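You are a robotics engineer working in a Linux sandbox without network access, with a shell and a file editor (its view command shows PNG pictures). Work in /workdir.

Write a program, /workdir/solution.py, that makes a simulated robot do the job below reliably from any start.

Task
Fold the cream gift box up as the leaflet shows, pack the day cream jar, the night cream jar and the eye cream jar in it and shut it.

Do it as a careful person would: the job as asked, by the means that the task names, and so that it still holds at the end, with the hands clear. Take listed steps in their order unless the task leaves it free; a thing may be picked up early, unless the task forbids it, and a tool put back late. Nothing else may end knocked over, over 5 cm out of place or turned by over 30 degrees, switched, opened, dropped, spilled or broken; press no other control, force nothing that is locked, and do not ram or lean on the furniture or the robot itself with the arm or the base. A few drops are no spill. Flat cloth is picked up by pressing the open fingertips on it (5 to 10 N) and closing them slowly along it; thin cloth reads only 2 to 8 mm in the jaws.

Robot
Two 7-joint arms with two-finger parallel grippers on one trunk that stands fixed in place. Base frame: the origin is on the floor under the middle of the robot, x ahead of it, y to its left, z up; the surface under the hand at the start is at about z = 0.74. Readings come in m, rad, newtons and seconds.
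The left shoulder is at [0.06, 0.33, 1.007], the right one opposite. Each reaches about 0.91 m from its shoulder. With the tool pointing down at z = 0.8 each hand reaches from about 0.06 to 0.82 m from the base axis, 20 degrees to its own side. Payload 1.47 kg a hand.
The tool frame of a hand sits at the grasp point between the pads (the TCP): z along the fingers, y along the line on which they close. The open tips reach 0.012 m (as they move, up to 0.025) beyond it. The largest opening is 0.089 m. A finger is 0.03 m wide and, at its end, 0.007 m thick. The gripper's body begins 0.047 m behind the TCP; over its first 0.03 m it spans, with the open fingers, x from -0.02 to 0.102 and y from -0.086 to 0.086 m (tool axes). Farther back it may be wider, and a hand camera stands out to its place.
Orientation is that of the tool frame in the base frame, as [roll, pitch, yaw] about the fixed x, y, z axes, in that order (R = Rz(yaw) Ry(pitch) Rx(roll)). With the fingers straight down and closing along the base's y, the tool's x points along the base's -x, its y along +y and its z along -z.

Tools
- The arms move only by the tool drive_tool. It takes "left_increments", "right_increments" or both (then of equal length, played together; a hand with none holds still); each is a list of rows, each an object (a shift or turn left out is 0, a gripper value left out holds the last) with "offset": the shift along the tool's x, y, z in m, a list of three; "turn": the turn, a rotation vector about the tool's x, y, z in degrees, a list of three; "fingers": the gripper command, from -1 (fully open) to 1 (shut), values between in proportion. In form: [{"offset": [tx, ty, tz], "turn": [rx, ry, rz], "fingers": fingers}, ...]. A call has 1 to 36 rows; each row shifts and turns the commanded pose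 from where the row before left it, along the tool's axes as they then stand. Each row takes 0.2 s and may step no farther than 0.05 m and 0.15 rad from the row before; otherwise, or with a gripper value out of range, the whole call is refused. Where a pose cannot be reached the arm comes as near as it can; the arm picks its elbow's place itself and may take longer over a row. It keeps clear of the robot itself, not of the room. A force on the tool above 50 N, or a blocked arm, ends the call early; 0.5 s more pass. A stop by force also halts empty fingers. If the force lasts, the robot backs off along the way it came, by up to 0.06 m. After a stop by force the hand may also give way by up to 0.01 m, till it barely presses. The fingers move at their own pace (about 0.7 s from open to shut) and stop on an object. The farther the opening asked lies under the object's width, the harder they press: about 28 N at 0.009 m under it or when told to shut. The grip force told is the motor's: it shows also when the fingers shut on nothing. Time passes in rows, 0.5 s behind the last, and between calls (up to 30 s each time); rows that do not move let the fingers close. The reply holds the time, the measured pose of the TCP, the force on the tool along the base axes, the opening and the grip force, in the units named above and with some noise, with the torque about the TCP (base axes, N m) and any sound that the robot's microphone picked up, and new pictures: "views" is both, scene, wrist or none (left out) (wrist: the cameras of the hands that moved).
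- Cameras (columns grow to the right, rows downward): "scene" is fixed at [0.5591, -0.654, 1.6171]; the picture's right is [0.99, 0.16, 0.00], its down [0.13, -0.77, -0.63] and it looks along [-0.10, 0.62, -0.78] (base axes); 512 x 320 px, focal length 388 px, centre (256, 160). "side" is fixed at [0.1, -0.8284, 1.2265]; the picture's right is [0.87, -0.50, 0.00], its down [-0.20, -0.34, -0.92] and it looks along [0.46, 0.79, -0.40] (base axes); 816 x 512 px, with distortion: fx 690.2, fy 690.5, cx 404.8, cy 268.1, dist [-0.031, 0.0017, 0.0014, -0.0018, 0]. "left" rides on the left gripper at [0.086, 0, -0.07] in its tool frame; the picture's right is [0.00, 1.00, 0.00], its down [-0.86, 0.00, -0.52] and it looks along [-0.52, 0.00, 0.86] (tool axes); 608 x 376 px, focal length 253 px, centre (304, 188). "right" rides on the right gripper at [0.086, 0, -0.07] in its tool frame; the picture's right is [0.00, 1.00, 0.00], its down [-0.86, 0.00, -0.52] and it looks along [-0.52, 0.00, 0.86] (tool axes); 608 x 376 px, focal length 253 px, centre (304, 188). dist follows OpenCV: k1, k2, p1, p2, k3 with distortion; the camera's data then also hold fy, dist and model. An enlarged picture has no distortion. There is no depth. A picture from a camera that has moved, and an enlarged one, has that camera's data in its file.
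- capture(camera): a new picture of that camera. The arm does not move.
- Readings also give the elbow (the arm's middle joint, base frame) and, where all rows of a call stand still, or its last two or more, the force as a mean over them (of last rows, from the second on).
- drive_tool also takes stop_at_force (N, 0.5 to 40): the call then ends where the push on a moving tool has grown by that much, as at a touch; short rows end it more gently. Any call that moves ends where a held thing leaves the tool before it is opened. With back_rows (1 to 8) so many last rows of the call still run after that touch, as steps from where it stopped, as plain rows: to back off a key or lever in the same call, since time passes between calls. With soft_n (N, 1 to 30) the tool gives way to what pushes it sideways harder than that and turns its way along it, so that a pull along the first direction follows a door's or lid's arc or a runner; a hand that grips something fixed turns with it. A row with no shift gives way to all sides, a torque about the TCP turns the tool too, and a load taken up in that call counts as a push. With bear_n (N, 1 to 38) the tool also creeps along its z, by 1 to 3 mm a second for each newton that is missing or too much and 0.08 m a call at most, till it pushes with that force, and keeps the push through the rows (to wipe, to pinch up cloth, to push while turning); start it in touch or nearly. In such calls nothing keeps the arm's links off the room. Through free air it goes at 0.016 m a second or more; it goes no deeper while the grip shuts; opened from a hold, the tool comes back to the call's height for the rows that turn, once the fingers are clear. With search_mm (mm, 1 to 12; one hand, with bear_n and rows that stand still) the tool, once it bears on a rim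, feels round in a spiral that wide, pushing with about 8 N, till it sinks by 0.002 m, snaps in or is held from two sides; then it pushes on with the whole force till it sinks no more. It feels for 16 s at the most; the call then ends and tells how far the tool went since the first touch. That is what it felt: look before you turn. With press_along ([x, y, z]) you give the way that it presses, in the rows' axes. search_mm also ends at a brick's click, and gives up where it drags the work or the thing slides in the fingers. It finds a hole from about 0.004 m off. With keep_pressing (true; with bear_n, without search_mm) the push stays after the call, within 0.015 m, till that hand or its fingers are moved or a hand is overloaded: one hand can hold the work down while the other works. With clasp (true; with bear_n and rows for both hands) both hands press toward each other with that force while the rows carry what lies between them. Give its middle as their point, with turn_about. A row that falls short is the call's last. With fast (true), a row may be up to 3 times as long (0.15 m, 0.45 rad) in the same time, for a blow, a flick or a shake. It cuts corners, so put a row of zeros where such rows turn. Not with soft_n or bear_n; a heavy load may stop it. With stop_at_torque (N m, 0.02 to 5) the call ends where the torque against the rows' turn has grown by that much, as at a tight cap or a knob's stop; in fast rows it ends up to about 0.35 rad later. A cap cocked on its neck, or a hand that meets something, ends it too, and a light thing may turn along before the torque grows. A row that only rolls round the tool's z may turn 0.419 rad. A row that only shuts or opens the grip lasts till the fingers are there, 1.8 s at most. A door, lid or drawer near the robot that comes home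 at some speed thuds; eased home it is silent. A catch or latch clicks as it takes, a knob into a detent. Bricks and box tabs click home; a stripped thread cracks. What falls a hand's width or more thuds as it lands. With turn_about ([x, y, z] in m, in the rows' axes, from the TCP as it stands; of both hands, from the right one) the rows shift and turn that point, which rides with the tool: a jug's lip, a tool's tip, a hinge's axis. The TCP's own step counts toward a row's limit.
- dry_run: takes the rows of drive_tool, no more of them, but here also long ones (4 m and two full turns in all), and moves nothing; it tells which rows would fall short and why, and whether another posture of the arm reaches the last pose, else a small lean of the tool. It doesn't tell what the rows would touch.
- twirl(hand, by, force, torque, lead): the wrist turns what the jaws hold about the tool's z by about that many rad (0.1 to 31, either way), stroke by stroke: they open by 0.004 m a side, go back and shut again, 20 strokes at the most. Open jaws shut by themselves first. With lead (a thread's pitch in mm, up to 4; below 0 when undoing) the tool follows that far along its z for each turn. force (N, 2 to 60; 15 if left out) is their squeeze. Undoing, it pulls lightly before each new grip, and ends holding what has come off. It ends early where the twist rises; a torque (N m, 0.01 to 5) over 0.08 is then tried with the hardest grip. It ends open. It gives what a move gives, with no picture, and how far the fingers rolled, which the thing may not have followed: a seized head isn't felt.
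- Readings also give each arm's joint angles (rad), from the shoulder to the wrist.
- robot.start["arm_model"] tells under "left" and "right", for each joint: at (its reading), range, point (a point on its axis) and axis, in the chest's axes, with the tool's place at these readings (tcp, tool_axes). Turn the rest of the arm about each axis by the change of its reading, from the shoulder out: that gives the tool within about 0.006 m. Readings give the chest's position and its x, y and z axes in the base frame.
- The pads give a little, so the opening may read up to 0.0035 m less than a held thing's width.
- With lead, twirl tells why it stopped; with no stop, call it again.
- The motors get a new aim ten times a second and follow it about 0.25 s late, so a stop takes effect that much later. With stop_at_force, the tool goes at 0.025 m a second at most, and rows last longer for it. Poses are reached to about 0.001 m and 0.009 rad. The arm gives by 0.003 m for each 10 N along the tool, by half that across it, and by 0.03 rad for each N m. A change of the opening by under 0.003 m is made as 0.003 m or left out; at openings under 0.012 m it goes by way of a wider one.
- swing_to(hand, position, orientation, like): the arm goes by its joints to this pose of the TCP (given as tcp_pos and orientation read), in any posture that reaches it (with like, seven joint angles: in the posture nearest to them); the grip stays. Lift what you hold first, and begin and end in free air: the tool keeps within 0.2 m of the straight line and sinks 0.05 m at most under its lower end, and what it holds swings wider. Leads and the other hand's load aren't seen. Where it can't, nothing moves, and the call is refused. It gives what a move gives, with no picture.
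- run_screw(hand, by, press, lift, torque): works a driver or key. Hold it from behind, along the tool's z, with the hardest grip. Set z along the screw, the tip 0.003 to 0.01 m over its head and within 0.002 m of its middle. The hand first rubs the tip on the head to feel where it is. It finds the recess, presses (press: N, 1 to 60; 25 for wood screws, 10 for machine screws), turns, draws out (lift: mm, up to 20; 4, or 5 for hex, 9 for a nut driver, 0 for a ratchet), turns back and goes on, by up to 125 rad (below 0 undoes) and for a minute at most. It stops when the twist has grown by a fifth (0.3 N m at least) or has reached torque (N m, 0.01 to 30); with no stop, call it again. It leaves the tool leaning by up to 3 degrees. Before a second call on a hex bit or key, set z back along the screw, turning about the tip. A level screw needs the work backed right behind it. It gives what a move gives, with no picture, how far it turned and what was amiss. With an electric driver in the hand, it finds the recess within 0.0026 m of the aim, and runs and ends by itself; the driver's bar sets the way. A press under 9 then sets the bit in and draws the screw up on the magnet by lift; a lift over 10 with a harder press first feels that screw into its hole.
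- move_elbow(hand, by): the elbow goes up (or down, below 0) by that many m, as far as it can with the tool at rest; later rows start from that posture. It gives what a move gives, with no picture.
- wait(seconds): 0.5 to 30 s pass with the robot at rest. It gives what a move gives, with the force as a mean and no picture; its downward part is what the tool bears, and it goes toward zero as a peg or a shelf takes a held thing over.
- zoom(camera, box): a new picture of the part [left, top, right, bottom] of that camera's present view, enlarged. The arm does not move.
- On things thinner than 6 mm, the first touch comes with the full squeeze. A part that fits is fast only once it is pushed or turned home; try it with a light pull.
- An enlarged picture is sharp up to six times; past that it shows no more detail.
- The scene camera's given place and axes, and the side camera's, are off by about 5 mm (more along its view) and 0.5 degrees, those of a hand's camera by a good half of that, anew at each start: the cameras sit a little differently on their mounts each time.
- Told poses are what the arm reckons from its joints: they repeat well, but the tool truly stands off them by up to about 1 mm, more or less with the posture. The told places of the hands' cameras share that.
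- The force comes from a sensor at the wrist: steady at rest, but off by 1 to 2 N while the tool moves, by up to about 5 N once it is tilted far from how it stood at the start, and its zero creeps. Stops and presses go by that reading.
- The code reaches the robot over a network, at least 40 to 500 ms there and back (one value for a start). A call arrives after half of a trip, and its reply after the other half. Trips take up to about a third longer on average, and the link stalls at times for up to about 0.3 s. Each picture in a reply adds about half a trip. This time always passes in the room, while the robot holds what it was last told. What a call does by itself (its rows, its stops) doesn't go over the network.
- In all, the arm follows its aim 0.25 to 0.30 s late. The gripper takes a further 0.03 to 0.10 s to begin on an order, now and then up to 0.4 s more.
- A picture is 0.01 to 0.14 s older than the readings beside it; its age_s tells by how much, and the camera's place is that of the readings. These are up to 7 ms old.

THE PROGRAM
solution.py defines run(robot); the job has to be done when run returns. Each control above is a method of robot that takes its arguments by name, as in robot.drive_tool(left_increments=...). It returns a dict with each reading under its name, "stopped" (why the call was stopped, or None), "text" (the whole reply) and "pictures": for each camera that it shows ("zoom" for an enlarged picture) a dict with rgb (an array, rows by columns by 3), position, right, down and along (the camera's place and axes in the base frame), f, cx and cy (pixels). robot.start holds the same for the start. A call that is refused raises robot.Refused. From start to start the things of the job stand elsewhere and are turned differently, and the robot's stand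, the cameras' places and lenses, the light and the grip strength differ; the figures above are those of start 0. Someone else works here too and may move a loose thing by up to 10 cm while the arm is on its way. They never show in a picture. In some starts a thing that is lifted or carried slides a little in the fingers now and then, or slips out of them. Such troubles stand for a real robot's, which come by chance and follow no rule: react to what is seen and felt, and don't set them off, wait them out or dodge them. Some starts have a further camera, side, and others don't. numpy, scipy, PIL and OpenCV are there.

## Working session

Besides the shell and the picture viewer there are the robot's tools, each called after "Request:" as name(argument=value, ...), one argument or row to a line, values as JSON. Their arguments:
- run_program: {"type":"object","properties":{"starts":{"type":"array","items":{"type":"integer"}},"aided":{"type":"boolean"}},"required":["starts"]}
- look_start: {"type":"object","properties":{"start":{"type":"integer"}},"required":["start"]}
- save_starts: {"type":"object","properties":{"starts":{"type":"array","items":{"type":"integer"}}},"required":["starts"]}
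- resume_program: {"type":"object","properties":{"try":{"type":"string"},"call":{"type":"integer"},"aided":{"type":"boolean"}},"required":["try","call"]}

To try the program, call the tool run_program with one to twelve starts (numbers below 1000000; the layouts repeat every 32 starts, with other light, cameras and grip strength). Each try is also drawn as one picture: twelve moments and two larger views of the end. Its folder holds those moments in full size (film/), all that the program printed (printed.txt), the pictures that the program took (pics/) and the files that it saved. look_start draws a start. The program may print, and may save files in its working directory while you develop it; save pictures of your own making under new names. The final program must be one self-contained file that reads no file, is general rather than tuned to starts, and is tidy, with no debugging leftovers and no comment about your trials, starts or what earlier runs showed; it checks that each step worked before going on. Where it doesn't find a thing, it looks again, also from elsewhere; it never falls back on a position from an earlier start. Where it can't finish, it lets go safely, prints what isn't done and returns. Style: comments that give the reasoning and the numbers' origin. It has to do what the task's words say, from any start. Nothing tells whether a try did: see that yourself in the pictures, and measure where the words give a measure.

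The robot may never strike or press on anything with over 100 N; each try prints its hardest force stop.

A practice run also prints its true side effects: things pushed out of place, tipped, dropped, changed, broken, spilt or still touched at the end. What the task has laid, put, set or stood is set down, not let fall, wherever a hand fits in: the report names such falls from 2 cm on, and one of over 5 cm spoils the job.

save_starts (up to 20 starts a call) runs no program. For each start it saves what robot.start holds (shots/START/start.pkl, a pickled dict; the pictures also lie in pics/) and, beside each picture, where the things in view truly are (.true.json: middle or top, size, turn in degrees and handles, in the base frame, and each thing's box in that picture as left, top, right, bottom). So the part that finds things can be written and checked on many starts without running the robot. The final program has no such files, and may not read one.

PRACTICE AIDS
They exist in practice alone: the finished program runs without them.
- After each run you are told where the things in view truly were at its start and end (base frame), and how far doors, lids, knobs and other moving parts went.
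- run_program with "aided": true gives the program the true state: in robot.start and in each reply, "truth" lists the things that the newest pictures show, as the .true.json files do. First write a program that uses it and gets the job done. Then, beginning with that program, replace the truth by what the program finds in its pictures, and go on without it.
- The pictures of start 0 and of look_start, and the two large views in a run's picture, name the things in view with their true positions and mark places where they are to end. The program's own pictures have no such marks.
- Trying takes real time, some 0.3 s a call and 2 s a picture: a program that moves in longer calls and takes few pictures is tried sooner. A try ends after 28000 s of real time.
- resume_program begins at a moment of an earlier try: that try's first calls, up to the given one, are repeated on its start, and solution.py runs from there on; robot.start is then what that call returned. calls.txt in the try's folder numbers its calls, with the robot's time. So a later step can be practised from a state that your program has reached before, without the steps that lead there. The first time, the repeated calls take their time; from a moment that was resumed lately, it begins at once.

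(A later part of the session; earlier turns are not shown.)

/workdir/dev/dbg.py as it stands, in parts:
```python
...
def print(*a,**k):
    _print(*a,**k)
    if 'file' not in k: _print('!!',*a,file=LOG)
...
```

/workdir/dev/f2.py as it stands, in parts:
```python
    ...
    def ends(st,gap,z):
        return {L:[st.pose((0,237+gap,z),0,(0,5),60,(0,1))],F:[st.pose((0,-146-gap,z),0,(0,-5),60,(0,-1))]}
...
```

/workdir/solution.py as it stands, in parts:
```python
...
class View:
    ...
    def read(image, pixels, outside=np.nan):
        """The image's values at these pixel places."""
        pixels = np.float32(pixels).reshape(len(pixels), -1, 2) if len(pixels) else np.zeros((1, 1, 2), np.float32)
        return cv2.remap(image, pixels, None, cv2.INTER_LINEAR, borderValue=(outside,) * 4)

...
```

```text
truly, parts that move: cream gift box right side turns from 90 (shut) to 0 (open) degrees: 0 at the start, 0 to 143.6 on the way, 89.3 at the end; cream gift box right back ear turns from 90 (shut) to 0 (open) degrees: 0 at the start, -21.5 to 169.2 on the way, 89.4 at the end; cream gift box right front ear turns from 90 (shut) to 0 (open) degrees: -0 at the start, -21.5 to 171.4 on the way, 89.5 at the end; cream gift box right lid wing turns from 90 (shut) to 0 (open) degrees: 0 at the start, 0 to 154.1 on the way, 91.4 at the end; cream gift box left lid wing turns from 90 (shut) to 0 (open) degrees: 0 at the start, 0 to 152.1 on the way, 90.2 at the end; cream gift box lid flap turns from 90 (shut) to 0 (open) degrees: 0 at the start, 0 to 140.5 on the way, 85.7 at the end; cream gift box lid turns from 90 (shut) to 0 (open) degrees: -0 at the start, -0.2 to 93.9 on the way, 93.9 at the end; cream gift box left back ear turns from 90 (shut) to 0 (open) degrees: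 0 at the start, -10.3 to 168.5 on the way, 89.4 at the end
The box is folded, packed and shut.

start 25619: the program ran to its end; ended at 800 s after 461 calls; force stops 0; side effects: none; picture: runs/056_start25619/film.png
truly, at the start (base frame, m): cream gift box middle [0.519, -0.091, 0.741], turned -26.0 degrees; day cream jar middle [0.553, 0.19, 0.752], turned 19.0 degrees; cream gift box inside top [0.52, -0.09, 0.743], turned -26.0 degrees; night cream jar middle [0.715, -0.371, 0.752], turned -47.0 degrees; eye cream jar middle [0.746, -0.196, 0.752], turned 26.0 degrees; cream gift box left lid wing middle [0.494, 0.092, 0.741], turned to 0.0 degrees (shut 90.0, open 0.0); cream gift box left back ear middle [0.452, 0.028, 0.741], turned to 0.0 degrees (shut 90.0, open 0.0); cream gift box left side middle [0.417, -0.042, 0.741], turned to 0.0 degrees (shut 90.0, open 0.0); cream gift box lid middle [0.585, 0.045, 0.741], turned to -0.0 degrees (shut 90.0, open 0.0); cream gift box back wall middle [0.553, -0.021, 0.741], turned to -0.0 degrees (shut 90.0, open 0.0); cream gift box lid flap middle [0.615, 0.107, 0.741], turned to 0.0 degrees (shut 90.0, open 0.0); cream gift box inner wall middle [0.463, -0.206, 0.741], turned to 0.0 degrees (shut 90.0, open 0.0); cream gift box wall top middle [0.474, -0.184, 0.741], turned to -0.0 degrees (shut 90.0, open 0.0); cream gift box left front ear middle [0.383, -0.114, 0.741], turned to -0.0 degrees (shut 90.0, open 0.0); cream gift box front wall middle [0.485, -0.162, 0.741], turned to -0.0 degrees (shut 90.0, open 0.0); cream gift box right front ear middle [0.586, -0.213, 0.741], turned to -0.0 degrees (shut 90.0, open 0.0)
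truly, at the end (base frame, m): cream gift box middle [0.526, -0.041, 0.741], turned -2.0 degrees; day cream jar middle [0.472, -0.038, 0.755], turned 17.0 degrees; cream gift box inside top [0.526, -0.04, 0.743], turned -2.0 degrees; night cream jar middle [0.528, -0.042, 0.755], turned -49.0 degrees; eye cream jar middle [0.579, -0.042, 0.755], turned 25.0 degrees; cream gift box wall top middle [0.524, -0.095, 0.785], turned to 83.1 degrees (shut 90.0, open 0.0); cream gift box front wall middle [0.524, -0.098, 0.763], turned to 89.3 degrees (shut 90.0, open 0.0); cream gift box lid flap middle [0.524, -0.086, 0.766], turned to 85.9 degrees (shut 90.0, open 0.0); cream gift box inner wall middle [0.524, -0.091, 0.764], turned to 95.9 degrees (shut 90.0, open 0.0); cream gift box right front ear middle [0.588, -0.097, 0.763], turned to 89.5 degrees (shut 90.0, open 0.0); cream gift box lid middle [0.526, -0.034, 0.784], turned to 93.6 degrees (shut 90.0, open 0.0); cream gift box back wall middle [0.527, 0.016, 0.763], turned to 87.1 degrees (shut 90.0, open 0.0); cream gift box left front ear middle [0.459, -0.093, 0.763], turned to 89.5 degrees (shut 90.0, open 0.0); cream gift box right back ear middle [0.595, 0.01, 0.763], turned to 89.4 degrees (shut 90.0, open 0.0); cream gift box right lid wing middle [0.613, -0.039, 0.768], turned to 90.4 degrees (shut 90.0, open 0.0); cream gift box right side middle [0.617, -0.044, 0.763], turned to 89.2 degrees (shut 90.0, open 0.0)
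truly, parts that move: cream gift box left lid wing turns from 90 (shut) to 0 (open) degrees: 0 at the start, 0 to 153.1 on the way, 90.7 at the end; cream gift box left back ear turns from 90 (shut) to 0 (open) degrees: 0 at the start, -21.9 to 172 on the way, 89.4 at the end; cream gift box left side turns from 90 (shut) to 0 (open) degrees: 0 at the start, 0 to 143.8 on the way, 89.2 at the end; cream gift box lid turns from 90 (shut) to 0 (open) degrees: -0 at the start, -0.2 to 93.6 on the way, 93.6 at the end; cream gift box back wall turns from 90 (shut) to 0 (open) degrees: -0 at the start, -0 to 90.6 on the way, 87.1 at the end; cream gift box lid flap turns from 90 (shut) to 0 (open) degrees: 0 at the start, 0 to 141.5 on the way, 85.9 at the end; cream gift box inner wall turns from 90 (shut) to 0 (open) degrees: 0 at the start, -1.5 to 108.6 on the way, 95.9 at the end; cream gift box wall top turns from 90 (shut) to 0 (open) degrees: -0 at the start, -0 to 98.3 on the way, 83.1 at the end
The box is folded, packed and shut.

start 27220: the program ran to its end; ended at 846 s after 457 calls; force stops 0; side effects: none; picture: runs/056_start27220/film.png
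truly, at the start (base frame, m): cream gift box middle [0.644, -0.052, 0.741], turned 64.0 degrees; day cream jar middle [0.484, 0.153, 0.752], turned -3.0 degrees; cream gift box inside top [0.643, -0.052, 0.743], turned 64.0 degrees; night cream jar middle [0.604, -0.223, 0.752], turned -130.0 degrees; eye cream jar middle [0.475, -0.316, 0.752], turned -123.0 degrees; cream gift box right lid wing middle [0.552, 0.108, 0.741], turned to 0.0 degrees (shut 90.0, open 0.0); cream gift box lid flap middle [0.447, 0.045, 0.741], turned to 0.0 degrees (shut 90.0, open 0.0); cream gift box lid middle [0.508, 0.015, 0.741], turned to -0.0 degrees (shut 90.0, open 0.0); cream gift box right back ear middle [0.625, 0.083, 0.741], turned to 0.0 degrees (shut 90.0, open 0.0); cream gift box back wall middle [0.574, -0.018, 0.741], turned to -0.0 degrees (shut 90.0, open 0.0); cream gift box left lid wing middle [0.461, -0.076, 0.741], turned to 0.0 degrees (shut 90.0, open 0.0); cream gift box right side middle [0.694, 0.049, 0.741], turned to 0.0 degrees (shut 90.0, open 0.0); cream gift box left back ear middle [0.524, -0.119, 0.741], turned to 0.0 degrees (shut 90.0, open 0.0); cream gift box left side middle [0.594, -0.154, 0.741], turned to 0.0 degrees (shut 90.0, open 0.0); cream gift box left front ear middle [0.666, -0.189, 0.741], turned to -0.0 degrees (shut 90.0, open 0.0); cream gift box right front ear middle [0.766, 0.013, 0.741], turned to -0.0 degrees (shut 90.0, open 0.0)
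truly, at the end (base frame, m): cream gift box middle [0.524, -0.041, 0.741], turned -1.0 degrees; day cream jar middle [0.471, -0.039, 0.755], turned -5.0 degrees; cream gift box inside top [0.524, -0.039, 0.743], turned -1.0 degrees; night cream jar middle [0.525, -0.04, 0.755], turned -132.0 degrees; eye cream jar middle [0.577, -0.04, 0.755], turned -124.0 degrees; cream gift box wall top middle [0.523, -0.095, 0.785], turned to 82.5 degrees (shut 90.0, open 0.0); cream gift box front wall middle [0.523, -0.098, 0.763], turned to 89.3 degrees (shut 90.0, open 0.0); cream gift box inner wall middle [0.523, -0.091, 0.764], turned to 96.5 degrees (shut 90.0, open 0.0); cream gift box right front ear middle [0.588, -0.096, 0.763], turned to 89.5 degrees (shut 90.0, open 0.0); cream gift box lid flap middle [0.523, -0.086, 0.765], turned to 85.4 degrees (shut 90.0, open 0.0); cream gift box lid middle [0.524, -0.034, 0.783], turned to 94.1 degrees (shut 90.0, open 0.0); cream gift box back wall middle [0.526, 0.017, 0.763], turned to 87.2 degrees (shut 90.0, open 0.0); cream gift box left front ear middle [0.458, -0.093, 0.763], turned to 89.5 degrees (shut 90.0, open 0.0); cream gift box right back ear middle [0.593, 0.011, 0.763], turned to 89.4 degrees (shut 90.0, open 0.0); cream gift box right lid wing middle [0.611, -0.038, 0.768], turned to 91.3 degrees (shut 90.0, open 0.0); cream gift box right side middle [0.616, -0.043, 0.763], turned to 89.3 degrees (shut 90.0, open 0.0)
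truly, parts that move: cream gift box right lid wing turns from 90 (shut) to 0 (open) degrees: 0 at the start, 0 to 154.1 on the way, 91.3 at the end; cream gift box lid flap turns from 90 (shut) to 0 (open) degrees: 0 at the start, 0 to 141.3 on the way, 85.4 at the end; cream gift box lid turns from 90 (shut) to 0 (open) degrees: -0 at the start, -0.3 to 94.1 on the way, 94.1 at the end; cream gift box right back ear turns from 90 (shut) to 0 (open) degrees: 0 at the start, -10.4 to 165.9 on the way, 89.4 at the end; cream gift box back wall turns from 90 (shut) to 0 (open) degrees: -0 at the start, -0.1 to 90.6 on the way, 87.2 at the end; cream gift box left lid wing turns from 90 (shut) to 0 (open) degrees: 0 at the start, 0 to 152.4 on the way, 90.4 at the end; cream gift box right side turns from 90 (shut) to 0 (open) degrees: 0 at the start, 0 to 139.4 on the way, 89.3 at the end; cream gift box left back ear turns from 90 (shut) to 0 (open) degrees: 0 at the start, -21.7 to 171.5 on the way, 89.4 at the end
The box is folded, packed and shut.

start 28822: the program ran to its end; ended at 864 s after 445 calls; force stops 0; side effects: none; picture: runs/056_start28822/film.png
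truly, at the start (base frame, m): cream gift box middle [0.559, -0.015, 0.741], turned -77.0 degrees; day cream jar middle [0.62, 0.182, 0.752], turned -7.0 degrees; cream gift box inside top [0.561, -0.014, 0.743], turned -77.0 degrees; night cream jar middle [0.461, -0.355, 0.752], turned 109.0 degrees; eye cream jar middle [0.686, -0.22, 0.752], turned 116.0 degrees; cream gift box right front ear middle [0.505, -0.143, 0.741], turned to -0.0 degrees (shut 90.0, open 0.0); cream gift box left front ear middle [0.456, 0.078, 0.741], turned to -0.0 degrees (shut 90.0, open 0.0); cream gift box left side middle [0.534, 0.096, 0.741], turned to 0.0 degrees (shut 90.0, open 0.0); cream gift box right side middle [0.584, -0.125, 0.741], turned to 0.0 degrees (shut 90.0, open 0.0); cream gift box left back ear middle [0.61, 0.112, 0.741], turned to 0.0 degrees (shut 90.0, open 0.0); cream gift box front wall middle [0.482, -0.032, 0.741], turned to -0.0 degrees (shut 90.0, open 0.0); cream gift box inner wall middle [0.434, -0.043, 0.741], turned to -0.0 degrees (shut 90.0, open 0.0); cream gift box wall top middle [0.458, -0.037, 0.741], turned to -0.0 degrees (shut 90.0, open 0.0); cream gift box right back ear middle [0.659, -0.108, 0.741], turned to 0.0 degrees (shut 90.0, open 0.0); cream gift box back wall middle [0.635, 0.002, 0.741], turned to -0.0 degrees (shut 90.0, open 0.0); cream gift box left lid wing middle [0.687, 0.119, 0.741], turned to 0.0 degrees (shut 90.0, open 0.0)
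truly, at the end (base frame, m): cream gift box middle [0.524, -0.04, 0.741], turned 0.0 degrees; day cream jar middle [0.473, -0.039, 0.755], turned -8.0 degrees; cream gift box inside top [0.524, -0.039, 0.743], turned 0.0 degrees; night cream jar middle [0.524, -0.039, 0.755], turned 114.0 degrees; eye cream jar middle [0.577, -0.039, 0.755], turned 116.0 degrees; cream gift box wall top middle [0.524, -0.094, 0.785], turned to 82.6 degrees (shut 90.0, open 0.0); cream gift box front wall middle [0.524, -0.097, 0.763], turned to 89.3 degrees (shut 90.0, open 0.0); cream gift box inner wall middle [0.524, -0.09, 0.764], turned to 96.3 degrees (shut 90.0, open 0.0); cream gift box lid flap middle [0.524, -0.086, 0.765], turned to 85.5 degrees (shut 90.0, open 0.0); cream gift box right front ear middle [0.589, -0.094, 0.763], turned to 89.5 degrees (shut 90.0, open 0.0); cream gift box lid middle [0.524, -0.033, 0.783], turned to 94.0 degrees (shut 90.0, open 0.0); cream gift box back wall middle [0.524, 0.017, 0.763], turned to 87.1 degrees (shut 90.0, open 0.0); cream gift box left front ear middle [0.46, -0.094, 0.763], turned to 89.5 degrees (shut 90.0, open 0.0); cream gift box right back ear middle [0.592, 0.013, 0.763], turned to 89.4 degrees (shut 90.0, open 0.0); cream gift box right lid wing middle [0.611, -0.035, 0.768], turned to 90.6 degrees (shut 90.0, open 0.0); cream gift box right side middle [0.616, -0.04, 0.763], turned to 89.3 degrees (shut 90.0, open 0.0)
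truly, parts that move: cream gift box right front ear turns from 90 (shut) to 0 (open) degrees: -0 at the start, -10.2 to 168.3 on the way, 89.5 at the end; cream gift box left front ear turns from 90 (shut) to 0 (open) degrees: -0 at the start, -20.9 to 172 on the way, 89.5 at the end; cream gift box left side turns from 90 (shut) to 0 (open) degrees: 0 at the start, -0.1 to 143.4 on the way, 89.3 at the end; cream gift box right side turns from 90 (shut) to 0 (open) degrees: 0 at the start, -0.1 to 139.2 on the way, 89.3 at the end; cream gift box left back ear turns from 90 (shut) to 0 (open) degrees: 0 at the start, -20.9 to 169.5 on the way, 89.4 at the end; cream gift box front wall turns from 90 (shut) to 0 (open) degrees: -0 at the start, -0 to 92.1 on the way, 89.3 at the end; cream gift box inner wall turns from 90 (shut) to 0 (open) degrees: -0 at the start, -1.5 to 108.2 on the way, 96.3 at the end; cream gift box wall top turns from 90 (shut) to 0 (open) degrees: -0 at the start, -0 to 98.3 on the way, 82.6 at the end
The box is folded, packed and shut.

start 30423: the program ran to its end; ended at 826 s after 444 calls; force stops 0; side effects: none; picture: runs/056_start30423/film.png
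truly, at the start (base frame, m): cream gift box middle [0.626, -0.03, 0.741], turned 90.0 degrees; day cream jar middle [0.536, 0.225, 0.752], turned 157.0 degrees; cream gift box inside top [0.624, -0.03, 0.743], turned 90.0 degrees; night cream jar middle [0.514, -0.352, 0.752], turned 67.0 degrees; eye cream jar middle [0.621, -0.249, 0.752], turned -7.0 degrees; cream gift box right lid wing middle [0.472, 0.071, 0.741], turned to 0.0 degrees (shut 90.0, open 0.0); cream gift box right back ear middle [0.548, 0.082, 0.741], turned to 0.0 degrees (shut 90.0, open 0.0); cream gift box lid middle [0.474, -0.031, 0.741], turned to -0.0 degrees (shut 90.0, open 0.0); cream gift box lid flap middle [0.406, -0.031, 0.741], turned to 0.0 degrees (shut 90.0, open 0.0); cream gift box right side middle [0.625, 0.083, 0.741], turned to 0.0 degrees (shut 90.0, open 0.0); cream gift box back wall middle [0.547, -0.031, 0.741], turned to -0.0 degrees (shut 90.0, open 0.0); cream gift box left lid wing middle [0.472, -0.134, 0.741], turned to 0.0 degrees (shut 90.0, open 0.0); cream gift box left back ear middle [0.549, -0.144, 0.741], turned to 0.0 degrees (shut 90.0, open 0.0); cream gift box right front ear middle [0.706, 0.083, 0.741], turned to -0.0 degrees (shut 90.0, open 0.0); cream gift box front wall middle [0.704, -0.03, 0.741], turned to -0.0 degrees (shut 90.0, open 0.0); cream gift box left side middle [0.626, -0.144, 0.741], turned to 0.0 degrees (shut 90.0, open 0.0)
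truly, at the end (base frame, m): cream gift box middle [0.529, 0.039, 0.741], turned -180.0 degrees; day cream jar middle [0.475, 0.039, 0.755], turned 156.0 degrees; cream gift box inside top [0.529, 0.037, 0.743], turned -180.0 degrees; night cream jar middle [0.528, 0.04, 0.755], turned 66.0 degrees; eye cream jar middle [0.579, 0.038, 0.755], turned -7.0 degrees; cream gift box wall top middle [0.528, 0.092, 0.785], turned to 82.6 degrees (shut 90.0, open 0.0); cream gift box front wall middle [0.528, 0.095, 0.763], turned to 89.3 degrees (shut 90.0, open 0.0); cream gift box inner wall middle [0.528, 0.088, 0.764], turned to 96.4 degrees (shut 90.0, open 0.0); cream gift box lid flap middle [0.528, 0.084, 0.765], turned to 85.3 degrees (shut 90.0, open 0.0); cream gift box left front ear middle [0.593, 0.092, 0.763], turned to 89.5 degrees (shut 90.0, open 0.0); cream gift box lid middle [0.529, 0.032, 0.783], turned to 94.3 degrees (shut 90.0, open 0.0); cream gift box back wall middle [0.529, -0.019, 0.763], turned to 87.1 degrees (shut 90.0, open 0.0); cream gift box right front ear middle [0.464, 0.092, 0.763], turned to 89.5 degrees (shut 90.0, open 0.0); cream gift box left back ear middle [0.596, -0.015, 0.763], turned to 89.4 degrees (shut 90.0, open 0.0); cream gift box left lid wing middle [0.616, 0.034, 0.768], turned to 89.1 degrees (shut 90.0, open 0.0); cream gift box right back ear middle [0.461, -0.015, 0.763], turned to 89.4 degrees (shut 90.0, open 0.0)
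truly, parts that move: cream gift box right lid wing turns from 90 (shut) to 0 (open) degrees: 0 at the start, 0 to 150.6 on the way, 89.3 at the end; cream gift box right back ear turns from 90 (shut) to 0 (open) degrees: 0 at the start, -23.3 to 171.6 on the way, 89.4 at the end; cream gift box lid turns from 90 (shut) to 0 (open) degrees: -0 at the start, -0.2 to 94.3 on the way, 94.3 at the end; cream gift box lid flap turns from 90 (shut) to 0 (open) degrees: 0 at the start, 0 to 140.4 on the way, 85.3 at the end; cream gift box right side turns from 90 (shut) to 0 (open) degrees: 0 at the start, -0.1 to 144.3 on the way, 89.4 at the end; cream gift box back wall turns from 90 (shut) to 0 (open) degrees: -0 at the start, -0.1 to 90.6 on the way, 87.1 at the end; cream gift box left lid wing turns from 90 (shut) to 0 (open) degrees: 0 at the start, 0 to 150.4 on the way, 89.1 at the end; cream gift box left back ear turns from 90 (shut) to 0 (open) degrees: 0 at the start, -10 to 168.4 on the way, 89.4 at the end
The box is folded, packed and shut.

start 32025: the program ran to its end; ended at 894 s after 489 calls; force stops 0; side effects: none; picture: runs/056_start32025/film.png
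truly, at the start (base frame, m): cream gift box middle [0.488, -0.055, 0.741], turned 83.0 degrees; day cream jar middle [0.475, 0.239, 0.752], turned -129.0 degrees; cream gift box inside top [0.487, -0.055, 0.743], turned 83.0 degrees; night cream jar middle [0.5, -0.335, 0.752], turned 142.0 degrees; eye cream jar middle [0.433, -0.224, 0.752], turned -2.0 degrees; cream gift box right back ear middle [0.425, 0.067, 0.741], turned to 0.0 degrees (shut 90.0, open 0.0); cream gift box right side middle [0.502, 0.057, 0.741], turned to 0.0 degrees (shut 90.0, open 0.0); cream gift box right lid wing middle [0.349, 0.066, 0.741], turned to 0.0 degrees (shut 90.0, open 0.0); cream gift box back wall middle [0.411, -0.045, 0.741], turned to -0.0 degrees (shut 90.0, open 0.0); cream gift box right front ear middle [0.582, 0.047, 0.741], turned to -0.0 degrees (shut 90.0, open 0.0); cream gift box left front ear middle [0.554, -0.177, 0.741], turned to -0.0 degrees (shut 90.0, open 0.0); cream gift box lid middle [0.338, -0.036, 0.741], turned to -0.0 degrees (shut 90.0, open 0.0); cream gift box front wall middle [0.566, -0.065, 0.741], turned to -0.0 degrees (shut 90.0, open 0.0); cream gift box left side middle [0.474, -0.167, 0.741], turned to 0.0 degrees (shut 90.0, open 0.0); cream gift box wall top middle [0.591, -0.068, 0.741], turned to -0.0 degrees (shut 90.0, open 0.0); cream gift box inner wall middle [0.615, -0.071, 0.741], turned to -0.0 degrees (shut 90.0, open 0.0)
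truly, at the end (base frame, m): cream gift box middle [0.486, -0.037, 0.741], turned -1.0 degrees; day cream jar middle [0.433, -0.035, 0.755], turned -131.0 degrees; cream gift box inside top [0.486, -0.035, 0.743], turned -1.0 degrees; night cream jar middle [0.484, -0.035, 0.755], turned 141.0 degrees; eye cream jar middle [0.538, -0.034, 0.755], turned -3.0 degrees; cream gift box wall top middle [0.485, -0.09, 0.785], turned to 82.4 degrees (shut 90.0, open 0.0); cream gift box front wall middle [0.485, -0.093, 0.763], turned to 89.4 degrees (shut 90.0, open 0.0); cream gift box inner wall middle [0.485, -0.086, 0.764], turned to 96.5 degrees (shut 90.0, open 0.0); cream gift box lid flap middle [0.485, -0.082, 0.766], turned to 85.9 degrees (shut 90.0, open 0.0); cream gift box right front ear middle [0.55, -0.091, 0.763], turned to 89.5 degrees (shut 90.0, open 0.0); cream gift box back wall middle [0.486, 0.021, 0.763], turned to 87.1 degrees (shut 90.0, open 0.0); cream gift box lid middle [0.486, -0.03, 0.784], turned to 93.6 degrees (shut 90.0, open 0.0); cream gift box left front ear middle [0.42, -0.089, 0.763], turned to 89.5 degrees (shut 90.0, open 0.0); cream gift box right back ear middle [0.553, 0.016, 0.763], turned to 89.4 degrees (shut 90.0, open 0.0); cream gift box left back ear middle [0.419, 0.018, 0.763], turned to 89.4 degrees (shut 90.0, open 0.0); cream gift box right lid wing middle [0.573, -0.033, 0.768], turned to 89.8 degrees (shut 90.0, open 0.0)
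truly, parts that move: cream gift box right back ear turns from 90 (shut) to 0 (open) degrees: 0 at the start, -9.7 to 168.7 on the way, 89.4 at the end; cream gift box right side turns from 90 (shut) to 0 (open) degrees: 0 at the start, 0 to 139 on the way, 89.2 at the end; cream gift box right lid wing turns from 90 (shut) to 0 (open) degrees: 0 at the start, 0 to 151.8 on the way, 89.8 at the end; cream gift box back wall turns from 90 (shut) to 0 (open) degrees: -0 at the start, -0 to 90.6 on the way, 87.1 at the end; cream gift box right front ear turns from 90 (shut) to 0 (open) degrees: -0 at the start, -9.7 to 169.8 on the way, 89.5 at the end; cream gift box left front ear turns from 90 (shut) to 0 (open) degrees: -0 at the start, -19.5 to 171.3 on the way, 89.5 at the end; cream gift box lid turns from 90 (shut) to 0 (open) degrees: -0 at the start, -0.2 to 93.6 on the way, 93.6 at the end; cream gift box front wall turns from 90 (shut) to 0 (open) degrees: -0 at the start, -0 to 92.8 on the way, 89.4 at the end
The box is folded, packed and shut.

start 33627: the program ran to its end; ended at 933 s after 476 calls; force stops 0; side effects: none; picture: runs/056_start33627/film.png
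truly, at the start (base frame, m): cream gift box middle [0.622, 0.106, 0.741], turned -140.0 degrees; day cream jar middle [0.536, 0.284, 0.752], turned 116.0 degrees; cream gift box inside top [0.623, 0.104, 0.743], turned -140.0 degrees; night cream jar middle [0.697, -0.187, 0.752], turned -131.0 degrees; eye cream jar middle [0.733, -0.309, 0.752], turned -79.0 degrees; cream gift box left front ear middle [0.656, 0.24, 0.741], turned to -0.0 degrees (shut 90.0, open 0.0); cream gift box inner wall middle [0.539, 0.203, 0.741], turned to 0.0 degrees (shut 90.0, open 0.0); cream gift box wall top middle [0.555, 0.184, 0.741], turned to -0.0 degrees (shut 90.0, open 0.0); cream gift box front wall middle [0.571, 0.165, 0.741], turned to -0.0 degrees (shut 90.0, open 0.0); cream gift box left side middle [0.708, 0.179, 0.741], turned to 0.0 degrees (shut 90.0, open 0.0); cream gift box left back ear middle [0.758, 0.12, 0.741], turned to 0.0 degrees (shut 90.0, open 0.0); cream gift box right front ear middle [0.484, 0.093, 0.741], turned to -0.0 degrees (shut 90.0, open 0.0); cream gift box back wall middle [0.673, 0.046, 0.741], turned to -0.0 degrees (shut 90.0, open 0.0); cream gift box right side middle [0.536, 0.032, 0.741], turned to 0.0 degrees (shut 90.0, open 0.0); cream gift box left lid wing middle [0.8, 0.055, 0.741], turned to 0.0 degrees (shut 90.0, open 0.0); cream gift box right back ear middle [0.586, -0.027, 0.741], turned to 0.0 degrees (shut 90.0, open 0.0)
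truly, at the end (base frame, m): cream gift box middle [0.567, 0.046, 0.741], turned -179.0 degrees; day cream jar middle [0.514, 0.045, 0.755], turned 117.0 degrees; cream gift box inside top [0.567, 0.044, 0.743], turned -179.0 degrees; night cream jar middle [0.565, 0.048, 0.755], turned -132.0 degrees; eye cream jar middle [0.617, 0.047, 0.755], turned -79.0 degrees; cream gift box wall top middle [0.566, 0.099, 0.785], turned to 82.6 degrees (shut 90.0, open 0.0); cream gift box front wall middle [0.566, 0.103, 0.763], turned to 89.3 degrees (shut 90.0, open 0.0); cream gift box inner wall middle [0.566, 0.095, 0.764], turned to 96.4 degrees (shut 90.0, open 0.0); cream gift box lid flap middle [0.566, 0.091, 0.765], turned to 85.6 degrees (shut 90.0, open 0.0); cream gift box left front ear middle [0.63, 0.1, 0.763], turned to 89.5 degrees (shut 90.0, open 0.0); cream gift box lid middle [0.567, 0.039, 0.783], turned to 94.0 degrees (shut 90.0, open 0.0); cream gift box right front ear middle [0.501, 0.098, 0.763], turned to 89.5 degrees (shut 90.0, open 0.0); cream gift box back wall middle [0.568, -0.012, 0.763], turned to 87.1 degrees (shut 90.0, open 0.0); cream gift box left back ear middle [0.635, -0.006, 0.763], turned to 89.4 degrees (shut 90.0, open 0.0); cream gift box left lid wing middle [0.654, 0.043, 0.768], turned to 89.2 degrees (shut 90.0, open 0.0); cream gift box left side middle [0.658, 0.048, 0.763], turned to 89.3 degrees (shut 90.0, open 0.0)
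truly, parts that move: cream gift box left front ear turns from 90 (shut) to 0 (open) degrees: -0 at the start, -10.8 to 167.6 on the way, 89.5 at the end; cream gift box inner wall turns from 90 (shut) to 0 (open) degrees: 0 at the start, -1.5 to 107.7 on the way, 96.4 at the end; cream gift box wall top turns from 90 (shut) to 0 (open) degrees: -0 at the start, -0 to 98.4 on the way, 82.6 at the end; cream gift box front wall turns from 90 (shut) to 0 (open) degrees: -0 at the start, -0 to 93.1 on the way, 89.3 at the end; cream gift box left side turns from 90 (shut) to 0 (open) degrees: 0 at the start, 0 to 139.5 on the way, 89.3 at the end; cream gift box left back ear turns from 90 (shut) to 0 (open) degrees: 0 at the start, -10.7 to 168 on the way, 89.4 at the end; cream gift box right front ear turns from 90 (shut) to 0 (open) degrees: -0 at the start, -19.6 to 172 on the way, 89.5 at the end; cream gift box back wall turns from 90 (shut) to 0 (open) degrees: -0 at the start, -0 to 90.6 on the way, 87.1 at the end
The box is folded, packed and shut.

start 35228: the program ran to its end; ended at 1030 s after 473 calls; force stops 0; side effects: none; picture: runs/056_start35228/film.png
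truly, at the start (base frame, m): cream gift box middle [0.648, 0.088, 0.741], turned 77.0 degrees; day cream jar middle [0.432, 0.379, 0.752], turned -10.0 degrees; cream gift box inside top [0.647, 0.088, 0.743], turned 77.0 degrees; night cream jar middle [0.523, -0.181, 0.752], turned 116.0 degrees; eye cream jar middle [0.606, -0.308, 0.752], turned 70.0 degrees; cream gift box right lid wing middle [0.522, 0.223, 0.741], turned to 0.0 degrees (shut 90.0, open 0.0); cream gift box right back ear middle [0.599, 0.215, 0.741], turned to 0.0 degrees (shut 90.0, open 0.0); cream gift box lid flap middle [0.434, 0.139, 0.741], turned to 0.0 degrees (shut 90.0, open 0.0); cream gift box lid middle [0.501, 0.123, 0.741], turned to -0.0 degrees (shut 90.0, open 0.0); cream gift box back wall middle [0.572, 0.106, 0.741], turned to -0.0 degrees (shut 90.0, open 0.0); cream gift box right side middle [0.674, 0.198, 0.741], turned to 0.0 degrees (shut 90.0, open 0.0); cream gift box left lid wing middle [0.475, 0.024, 0.741], turned to 0.0 degrees (shut 90.0, open 0.0); cream gift box left back ear middle [0.547, -0.004, 0.741], turned to 0.0 degrees (shut 90.0, open 0.0); cream gift box right front ear middle [0.753, 0.179, 0.741], turned to -0.0 degrees (shut 90.0, open 0.0); cream gift box front wall middle [0.724, 0.07, 0.741], turned to -0.0 degrees (shut 90.0, open 0.0); cream gift box left side middle [0.622, -0.022, 0.741], turned to 0.0 degrees (shut 90.0, open 0.0)
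truly, at the end (base frame, m): cream gift box middle [0.516, -0.039, 0.741], turned -1.0 degrees; day cream jar middle [0.464, -0.035, 0.755], turned -11.0 degrees; cream gift box inside top [0.516, -0.037, 0.743], turned -1.0 degrees; night cream jar middle [0.516, -0.037, 0.755], turned 114.0 degrees; eye cream jar middle [0.568, -0.038, 0.755], turned 69.0 degrees; cream gift box wall top middle [0.515, -0.092, 0.785], turned to 84.4 degrees (shut 90.0, open 0.0); cream gift box front wall middle [0.514, -0.096, 0.763], turned to 89.3 degrees (shut 90.0, open 0.0); cream gift box inner wall middle [0.515, -0.088, 0.764], turned to 94.6 degrees (shut 90.0, open 0.0); cream gift box right front ear middle [0.579, -0.093, 0.763], turned to 89.5 degrees (shut 90.0, open 0.0); cream gift box lid flap middle [0.515, -0.084, 0.765], turned to 85.5 degrees (shut 90.0, open 0.0); cream gift box lid middle [0.516, -0.032, 0.783], turned to 94.0 degrees (shut 90.0, open 0.0); cream gift box back wall middle [0.517, 0.019, 0.763], turned to 87.1 degrees (shut 90.0, open 0.0); cream gift box left front ear middle [0.45, -0.091, 0.763], turned to 89.5 degrees (shut 90.0, open 0.0); cream gift box right back ear middle [0.584, 0.013, 0.763], turned to 89.3 degrees (shut 90.0, open 0.0); cream gift box right lid wing middle [0.603, -0.036, 0.768], turned to 90.2 degrees (shut 90.0, open 0.0); cream gift box right side middle [0.607, -0.041, 0.763], turned to 89.3 degrees (shut 90.0, open 0.0)
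truly, parts that move: cream gift box right lid wing turns from 90 (shut) to 0 (open) degrees: 0 at the start, 0 to 152.1 on the way, 90.2 at the end; cream gift box right back ear turns from 90 (shut) to 0 (open) degrees: 0 at the start, -9 to 167.2 on the way, 89.3 at the end; cream gift box lid flap turns from 90 (shut) to 0 (open) degrees: 0 at the start, 0 to 140.5 on the way, 85.5 at the end; cream gift box lid turns from 90 (shut) to 0 (open) degrees: -0 at the start, -0.2 to 94 on the way, 94 at the end; cream gift box back wall turns from 90 (shut) to 0 (open) degrees: -0 at the start, -0 to 90.6 on the way, 87.1 at the end; cream gift box right side turns from 90 (shut) to 0 (open) degrees: 0 at the start, -0.1 to 138.7 on the way, 89.3 at the end; cream gift box left lid wing turns from 90 (shut) to 0 (open) degrees: 0 at the start, 0 to 152.4 on the way, 90.4 at the end; cream gift box left back ear turns from 90 (shut) to 0 (open) degrees: 0 at the start, -22.4 to 170.9 on the way, 89.4 at the end
The box is folded, packed and shut.

start 36829: the program ran to its end; ended at 1002 s after 487 calls; force stops 0; side effects: none; picture: runs/056_start36829/film.png
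truly, at the start (base frame, m): cream gift box middle [0.596, -0.028, 0.741], turned 12.0 degrees; day cream jar middle [0.49, 0.246, 0.752], turned -63.0 degrees; cream gift box inside top [0.596, -0.026, 0.743], turned 12.0 degrees; night cream jar middle [0.597, -0.283, 0.752], turned 97.0 degrees; eye cream jar middle [0.718, -0.28, 0.752], turned -36.0 degrees; cream gift box left front ear middle [0.502, -0.129, 0.741], turned to -0.0 degrees (shut 90.0, open 0.0); cream gift box left lid wing middle [0.464, 0.102, 0.741], turned to 0.0 degrees (shut 90.0, open 0.0); cream gift box inner wall middle [0.622, -0.153, 0.741], turned to 0.0 degrees (shut 90.0, open 0.0); cream gift box wall top middle [0.617, -0.129, 0.741], turned to -0.0 degrees (shut 90.0, open 0.0); cream gift box lid flap middle [0.551, 0.187, 0.741], turned to 0.0 degrees (shut 90.0, open 0.0); cream gift box left back ear middle [0.47, 0.025, 0.741], turned to 0.0 degrees (shut 90.0, open 0.0); cream gift box lid middle [0.565, 0.12, 0.741], turned to -0.0 degrees (shut 90.0, open 0.0); cream gift box front wall middle [0.612, -0.104, 0.741], turned to -0.0 degrees (shut 90.0, open 0.0); cream gift box left side middle [0.485, -0.051, 0.741], turned to 0.0 degrees (shut 90.0, open 0.0); cream gift box back wall middle [0.58, 0.049, 0.741], turned to -0.0 degrees (shut 90.0, open 0.0); cream gift box right lid wing middle [0.665, 0.144, 0.741], turned to 0.0 degrees (shut 90.0, open 0.0)
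truly, at the end (base frame, m): cream gift box middle [0.574, -0.038, 0.741], turned -1.0 degrees; day cream jar middle [0.521, -0.035, 0.755], turned -64.0 degrees; cream gift box inside top [0.574, -0.036, 0.743], turned -1.0 degrees; night cream jar middle [0.573, -0.037, 0.755], turned 95.0 degrees; eye cream jar middle [0.626, -0.036, 0.755], turned -37.0 degrees; cream gift box wall top middle [0.573, -0.091, 0.785], turned to 83.1 degrees (shut 90.0, open 0.0); cream gift box front wall middle [0.573, -0.095, 0.763], turned to 89.3 degrees (shut 90.0, open 0.0); cream gift box inner wall middle [0.573, -0.088, 0.764], turned to 95.8 degrees (shut 90.0, open 0.0); cream gift box lid flap middle [0.573, -0.083, 0.765], turned to 85.7 degrees (shut 90.0, open 0.0); cream gift box right front ear middle [0.637, -0.093, 0.763], turned to 89.5 degrees (shut 90.0, open 0.0); cream gift box lid middle [0.574, -0.031, 0.784], turned to 93.9 degrees (shut 90.0, open 0.0); cream gift box back wall middle [0.575, 0.02, 0.763], turned to 87.1 degrees (shut 90.0, open 0.0); cream gift box left front ear middle [0.508, -0.09, 0.763], turned to 89.5 degrees (shut 90.0, open 0.0); cream gift box right back ear middle [0.642, 0.014, 0.763], turned to 89.4 degrees (shut 90.0, open 0.0); cream gift box left back ear middle [0.507, 0.017, 0.763], turned to 89.4 degrees (shut 90.0, open 0.0); cream gift box right lid wing middle [0.661, -0.035, 0.768], turned to 90.4 degrees (shut 90.0, open 0.0)
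truly, parts that move: cream gift box left front ear turns from 90 (shut) to 0 (open) degrees: -0 at the start, -19.5 to 172 on the way, 89.5 at the end; cream gift box left lid wing turns from 90 (shut) to 0 (open) degrees: 0 at the start, 0 to 151.2 on the way, 89.8 at the end; cream gift box inner wall turns from 90 (shut) to 0 (open) degrees: 0 at the start, -1.5 to 108.7 on the way, 95.8 at the end; cream gift box wall top turns from 90 (shut) to 0 (open) degrees: -0 at the start, -0 to 98.4 on the way, 83.1 at the end; cream gift box lid flap turns from 90 (shut) to 0 (open) degrees: 0 at the start, 0 to 142.2 on the way, 85.7 at the end; cream gift box left back ear turns from 90 (shut) to 0 (open) degrees: 0 at the start, -19.5 to 170.5 on the way, 89.4 at the end; cream gift box lid turns from 90 (shut) to 0 (open) degrees: -0 at the start, -0.2 to 93.9 on the way, 93.9 at the end; cream gift box front wall turns from 90 (shut) to 0 (open) degrees: -0 at the start, -0 to 93 on the way, 89.3 at the end
The box is folded, packed and shut.

start 38430: the program ran to its end; ended at 795 s after 457 calls; force stops 0; side effects: none; picture: runs/056_start38430/film.png
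truly, at the start (base frame, m): cream gift box middle [0.473, 0.087, 0.741], turned -58.0 degrees; day cream jar middle [0.45, 0.287, 0.752], turned 18.0 degrees; cream gift box inside top [0.475, 0.088, 0.743], turned -58.0 degrees; night cream jar middle [0.502, -0.211, 0.752], turned -122.0 degrees; eye cream jar middle [0.463, -0.123, 0.752], turned 33.0 degrees; cream gift box right front ear middle [0.464, -0.051, 0.741], turned to -0.0 degrees (shut 90.0, open 0.0); cream gift box left side middle [0.414, 0.184, 0.741], turned to 0.0 degrees (shut 90.0, open 0.0); cream gift box right side middle [0.533, -0.009, 0.741], turned to 0.0 degrees (shut 90.0, open 0.0); cream gift box left back ear middle [0.48, 0.224, 0.741], turned to 0.0 degrees (shut 90.0, open 0.0); cream gift box left front ear middle [0.346, 0.142, 0.741], turned to -0.0 degrees (shut 90.0, open 0.0); cream gift box inner wall middle [0.365, 0.021, 0.741], turned to -0.0 degrees (shut 90.0, open 0.0); cream gift box wall top middle [0.386, 0.033, 0.741], turned to -0.0 degrees (shut 90.0, open 0.0); cream gift box front wall middle [0.407, 0.046, 0.741], turned to -0.0 degrees (shut 90.0, open 0.0); cream gift box back wall middle [0.54, 0.128, 0.741], turned to -0.0 degrees (shut 90.0, open 0.0); cream gift box left lid wing middle [0.551, 0.255, 0.741], turned to 0.0 degrees (shut 90.0, open 0.0); cream gift box right back ear middle [0.599, 0.032, 0.741], turned to 0.0 degrees (shut 90.0, open 0.0)
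truly, at the end (base frame, m): cream gift box middle [0.525, -0.038, 0.741], turned -1.0 degrees; day cream jar middle [0.473, -0.035, 0.755], turned 22.0 degrees; cream gift box inside top [0.525, -0.036, 0.743], turned -1.0 degrees; night cream jar middle [0.524, -0.036, 0.755], turned -123.0 degrees; eye cream jar middle [0.577, -0.036, 0.755], turned 32.0 degrees; cream gift box wall top middle [0.524, -0.092, 0.785], turned to 82.4 degrees (shut 90.0, open 0.0); cream gift box front wall middle [0.524, -0.095, 0.763], turned to 89.3 degrees (shut 90.0, open 0.0); cream gift box inner wall middle [0.524, -0.088, 0.764], turned to 96.5 degrees (shut 90.0, open 0.0); cream gift box lid flap middle [0.524, -0.083, 0.766], turned to 85.9 degrees (shut 90.0, open 0.0); cream gift box right front ear middle [0.589, -0.093, 0.763], turned to 89.5 degrees (shut 90.0, open 0.0); cream gift box lid middle [0.525, -0.031, 0.784], turned to 93.6 degrees (shut 90.0, open 0.0); cream gift box back wall middle [0.526, 0.02, 0.763], turned to 87.1 degrees (shut 90.0, open 0.0); cream gift box left front ear middle [0.46, -0.09, 0.763], turned to 89.5 degrees (shut 90.0, open 0.0); cream gift box right back ear middle [0.594, 0.014, 0.763], turned to 89.4 degrees (shut 90.0, open 0.0); cream gift box right lid wing middle [0.612, -0.035, 0.768], turned to 89.7 degrees (shut 90.0, open 0.0); cream gift box left back ear middle [0.459, 0.017, 0.763], turned to 89.4 degrees (shut 90.0, open 0.0)
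truly, parts that move: cream gift box right front ear turns from 90 (shut) to 0 (open) degrees: -0 at the start, -11.6 to 165.9 on the way, 89.5 at the end; cream gift box left side turns from 90 (shut) to 0 (open) degrees: 0 at the start, 0 to 143.7 on the way, 89.2 at the end; cream gift box right side turns from 90 (shut) to 0 (open) degrees: 0 at the start, 0 to 139.9 on the way, 89.2 at the end; cream gift box left back ear turns from 90 (shut) to 0 (open) degrees: 0 at the start, -21.7 to 170.8 on the way, 89.4 at the end; cream gift box left front ear turns from 90 (shut) to 0 (open) degrees: -0 at the start, -21.7 to 172 on the way, 89.5 at the end; cream gift box inner wall turns from 90 (shut) to 0 (open) degrees: -0 at the start, -0 to 108.7 on the way, 96.5 at the end; cream gift box wall top turns from 90 (shut) to 0 (open) degrees: -0 at the start, -0 to 98.5 on the way, 82.4 at the end; cream gift box front wall turns from 90 (shut) to 0 (open) degrees: -0 at the start, -0.1 to 91.1 on the way, 89.3 at the end
The box is folded, packed and shut.
```

```bash
cd /workdir/dev; md5sum ../solution.py final_v2.py ../runs/056_start20815/solution.py ../runs/056_start38430/solution.py; for d in ../runs/056_start*; do echo "$(basename $d): $(tr '\n' '|' < $d/printed.txt)"; done; grep -n "open(\|pickle\|truth" ../solution.py; python3 - <<'EOF'
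import glob
from PIL import Image, ImageDraw
ds=sorted(glob.glob('/workdir/runs/056_start*'))
W=Image.new('RGB',(4*320,3*200))
for k,d in enumerate(ds):
    im=Image.open(d+'/film.png').convert('RGB').crop((960,400,1280,600))
    ImageDraw.Draw(im).text((3,186),d.split('_')[-1],fill=(255,255,0))
    W.paste(im,((k%4)*320,(k//4)*200))
W.save('/tmp/ends.png')
EOF
```

```text
e24384d89a30dd5656cab734cde7ce35  ../solution.py
e24384d89a30dd5656cab734cde7ce35  final_v2.py
e24384d89a30dd5656cab734cde7ce35  ../runs/056_start20815/solution.py
e24384d89a30dd5656cab734cde7ce35  ../runs/056_start38430/solution.py
056_start20815: The box is folded, packed and shut.|
056_start22416: The box is folded, packed and shut.|
056_start24018: The box is folded, packed and shut.|
056_start25619: The box is folded, packed and shut.|
056_start27220: The box is folded, packed and shut.|
056_start28822: The box is folded, packed and shut.|
056_start30423: The box is folded, packed and shut.|
056_start32025: The box is folded, packed and shut.|
056_start33627: The box is folded, packed and shut.|
056_start35228: The box is folded, packed and shut.|
056_start36829: The box is folded, packed and shut.|
056_start38430: The box is folded, packed and shut.|
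```

View /tmp/ends.png

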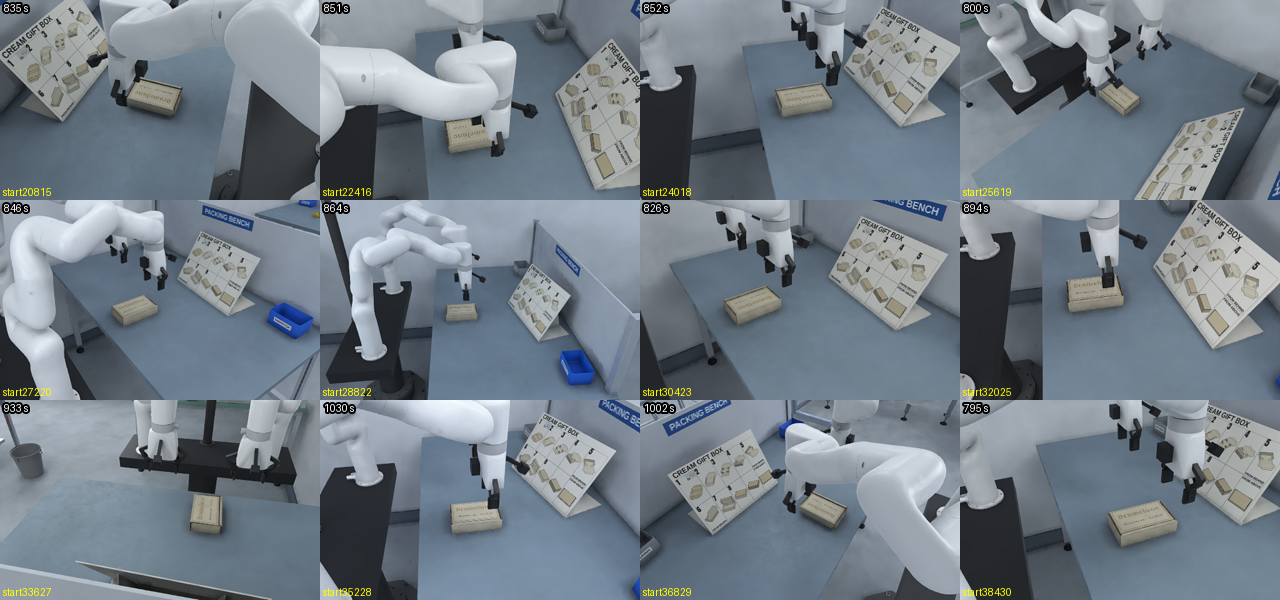

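```bash
cd /workdir && md5sum solution.py dev/final_v2.py && python3 -c "import ast;ast.parse(open('solution.py').read());print('parses')" && wc -l solution.py && grep -nE "open\(|pickle|\.true|truth|imwrite|np\.load|np\.save" solution.py | head
```

```text
e24384d89a30dd5656cab734cde7ce35  solution.py
e24384d89a30dd5656cab734cde7ce35  dev/final_v2.py
parses
1655 solution.py
```

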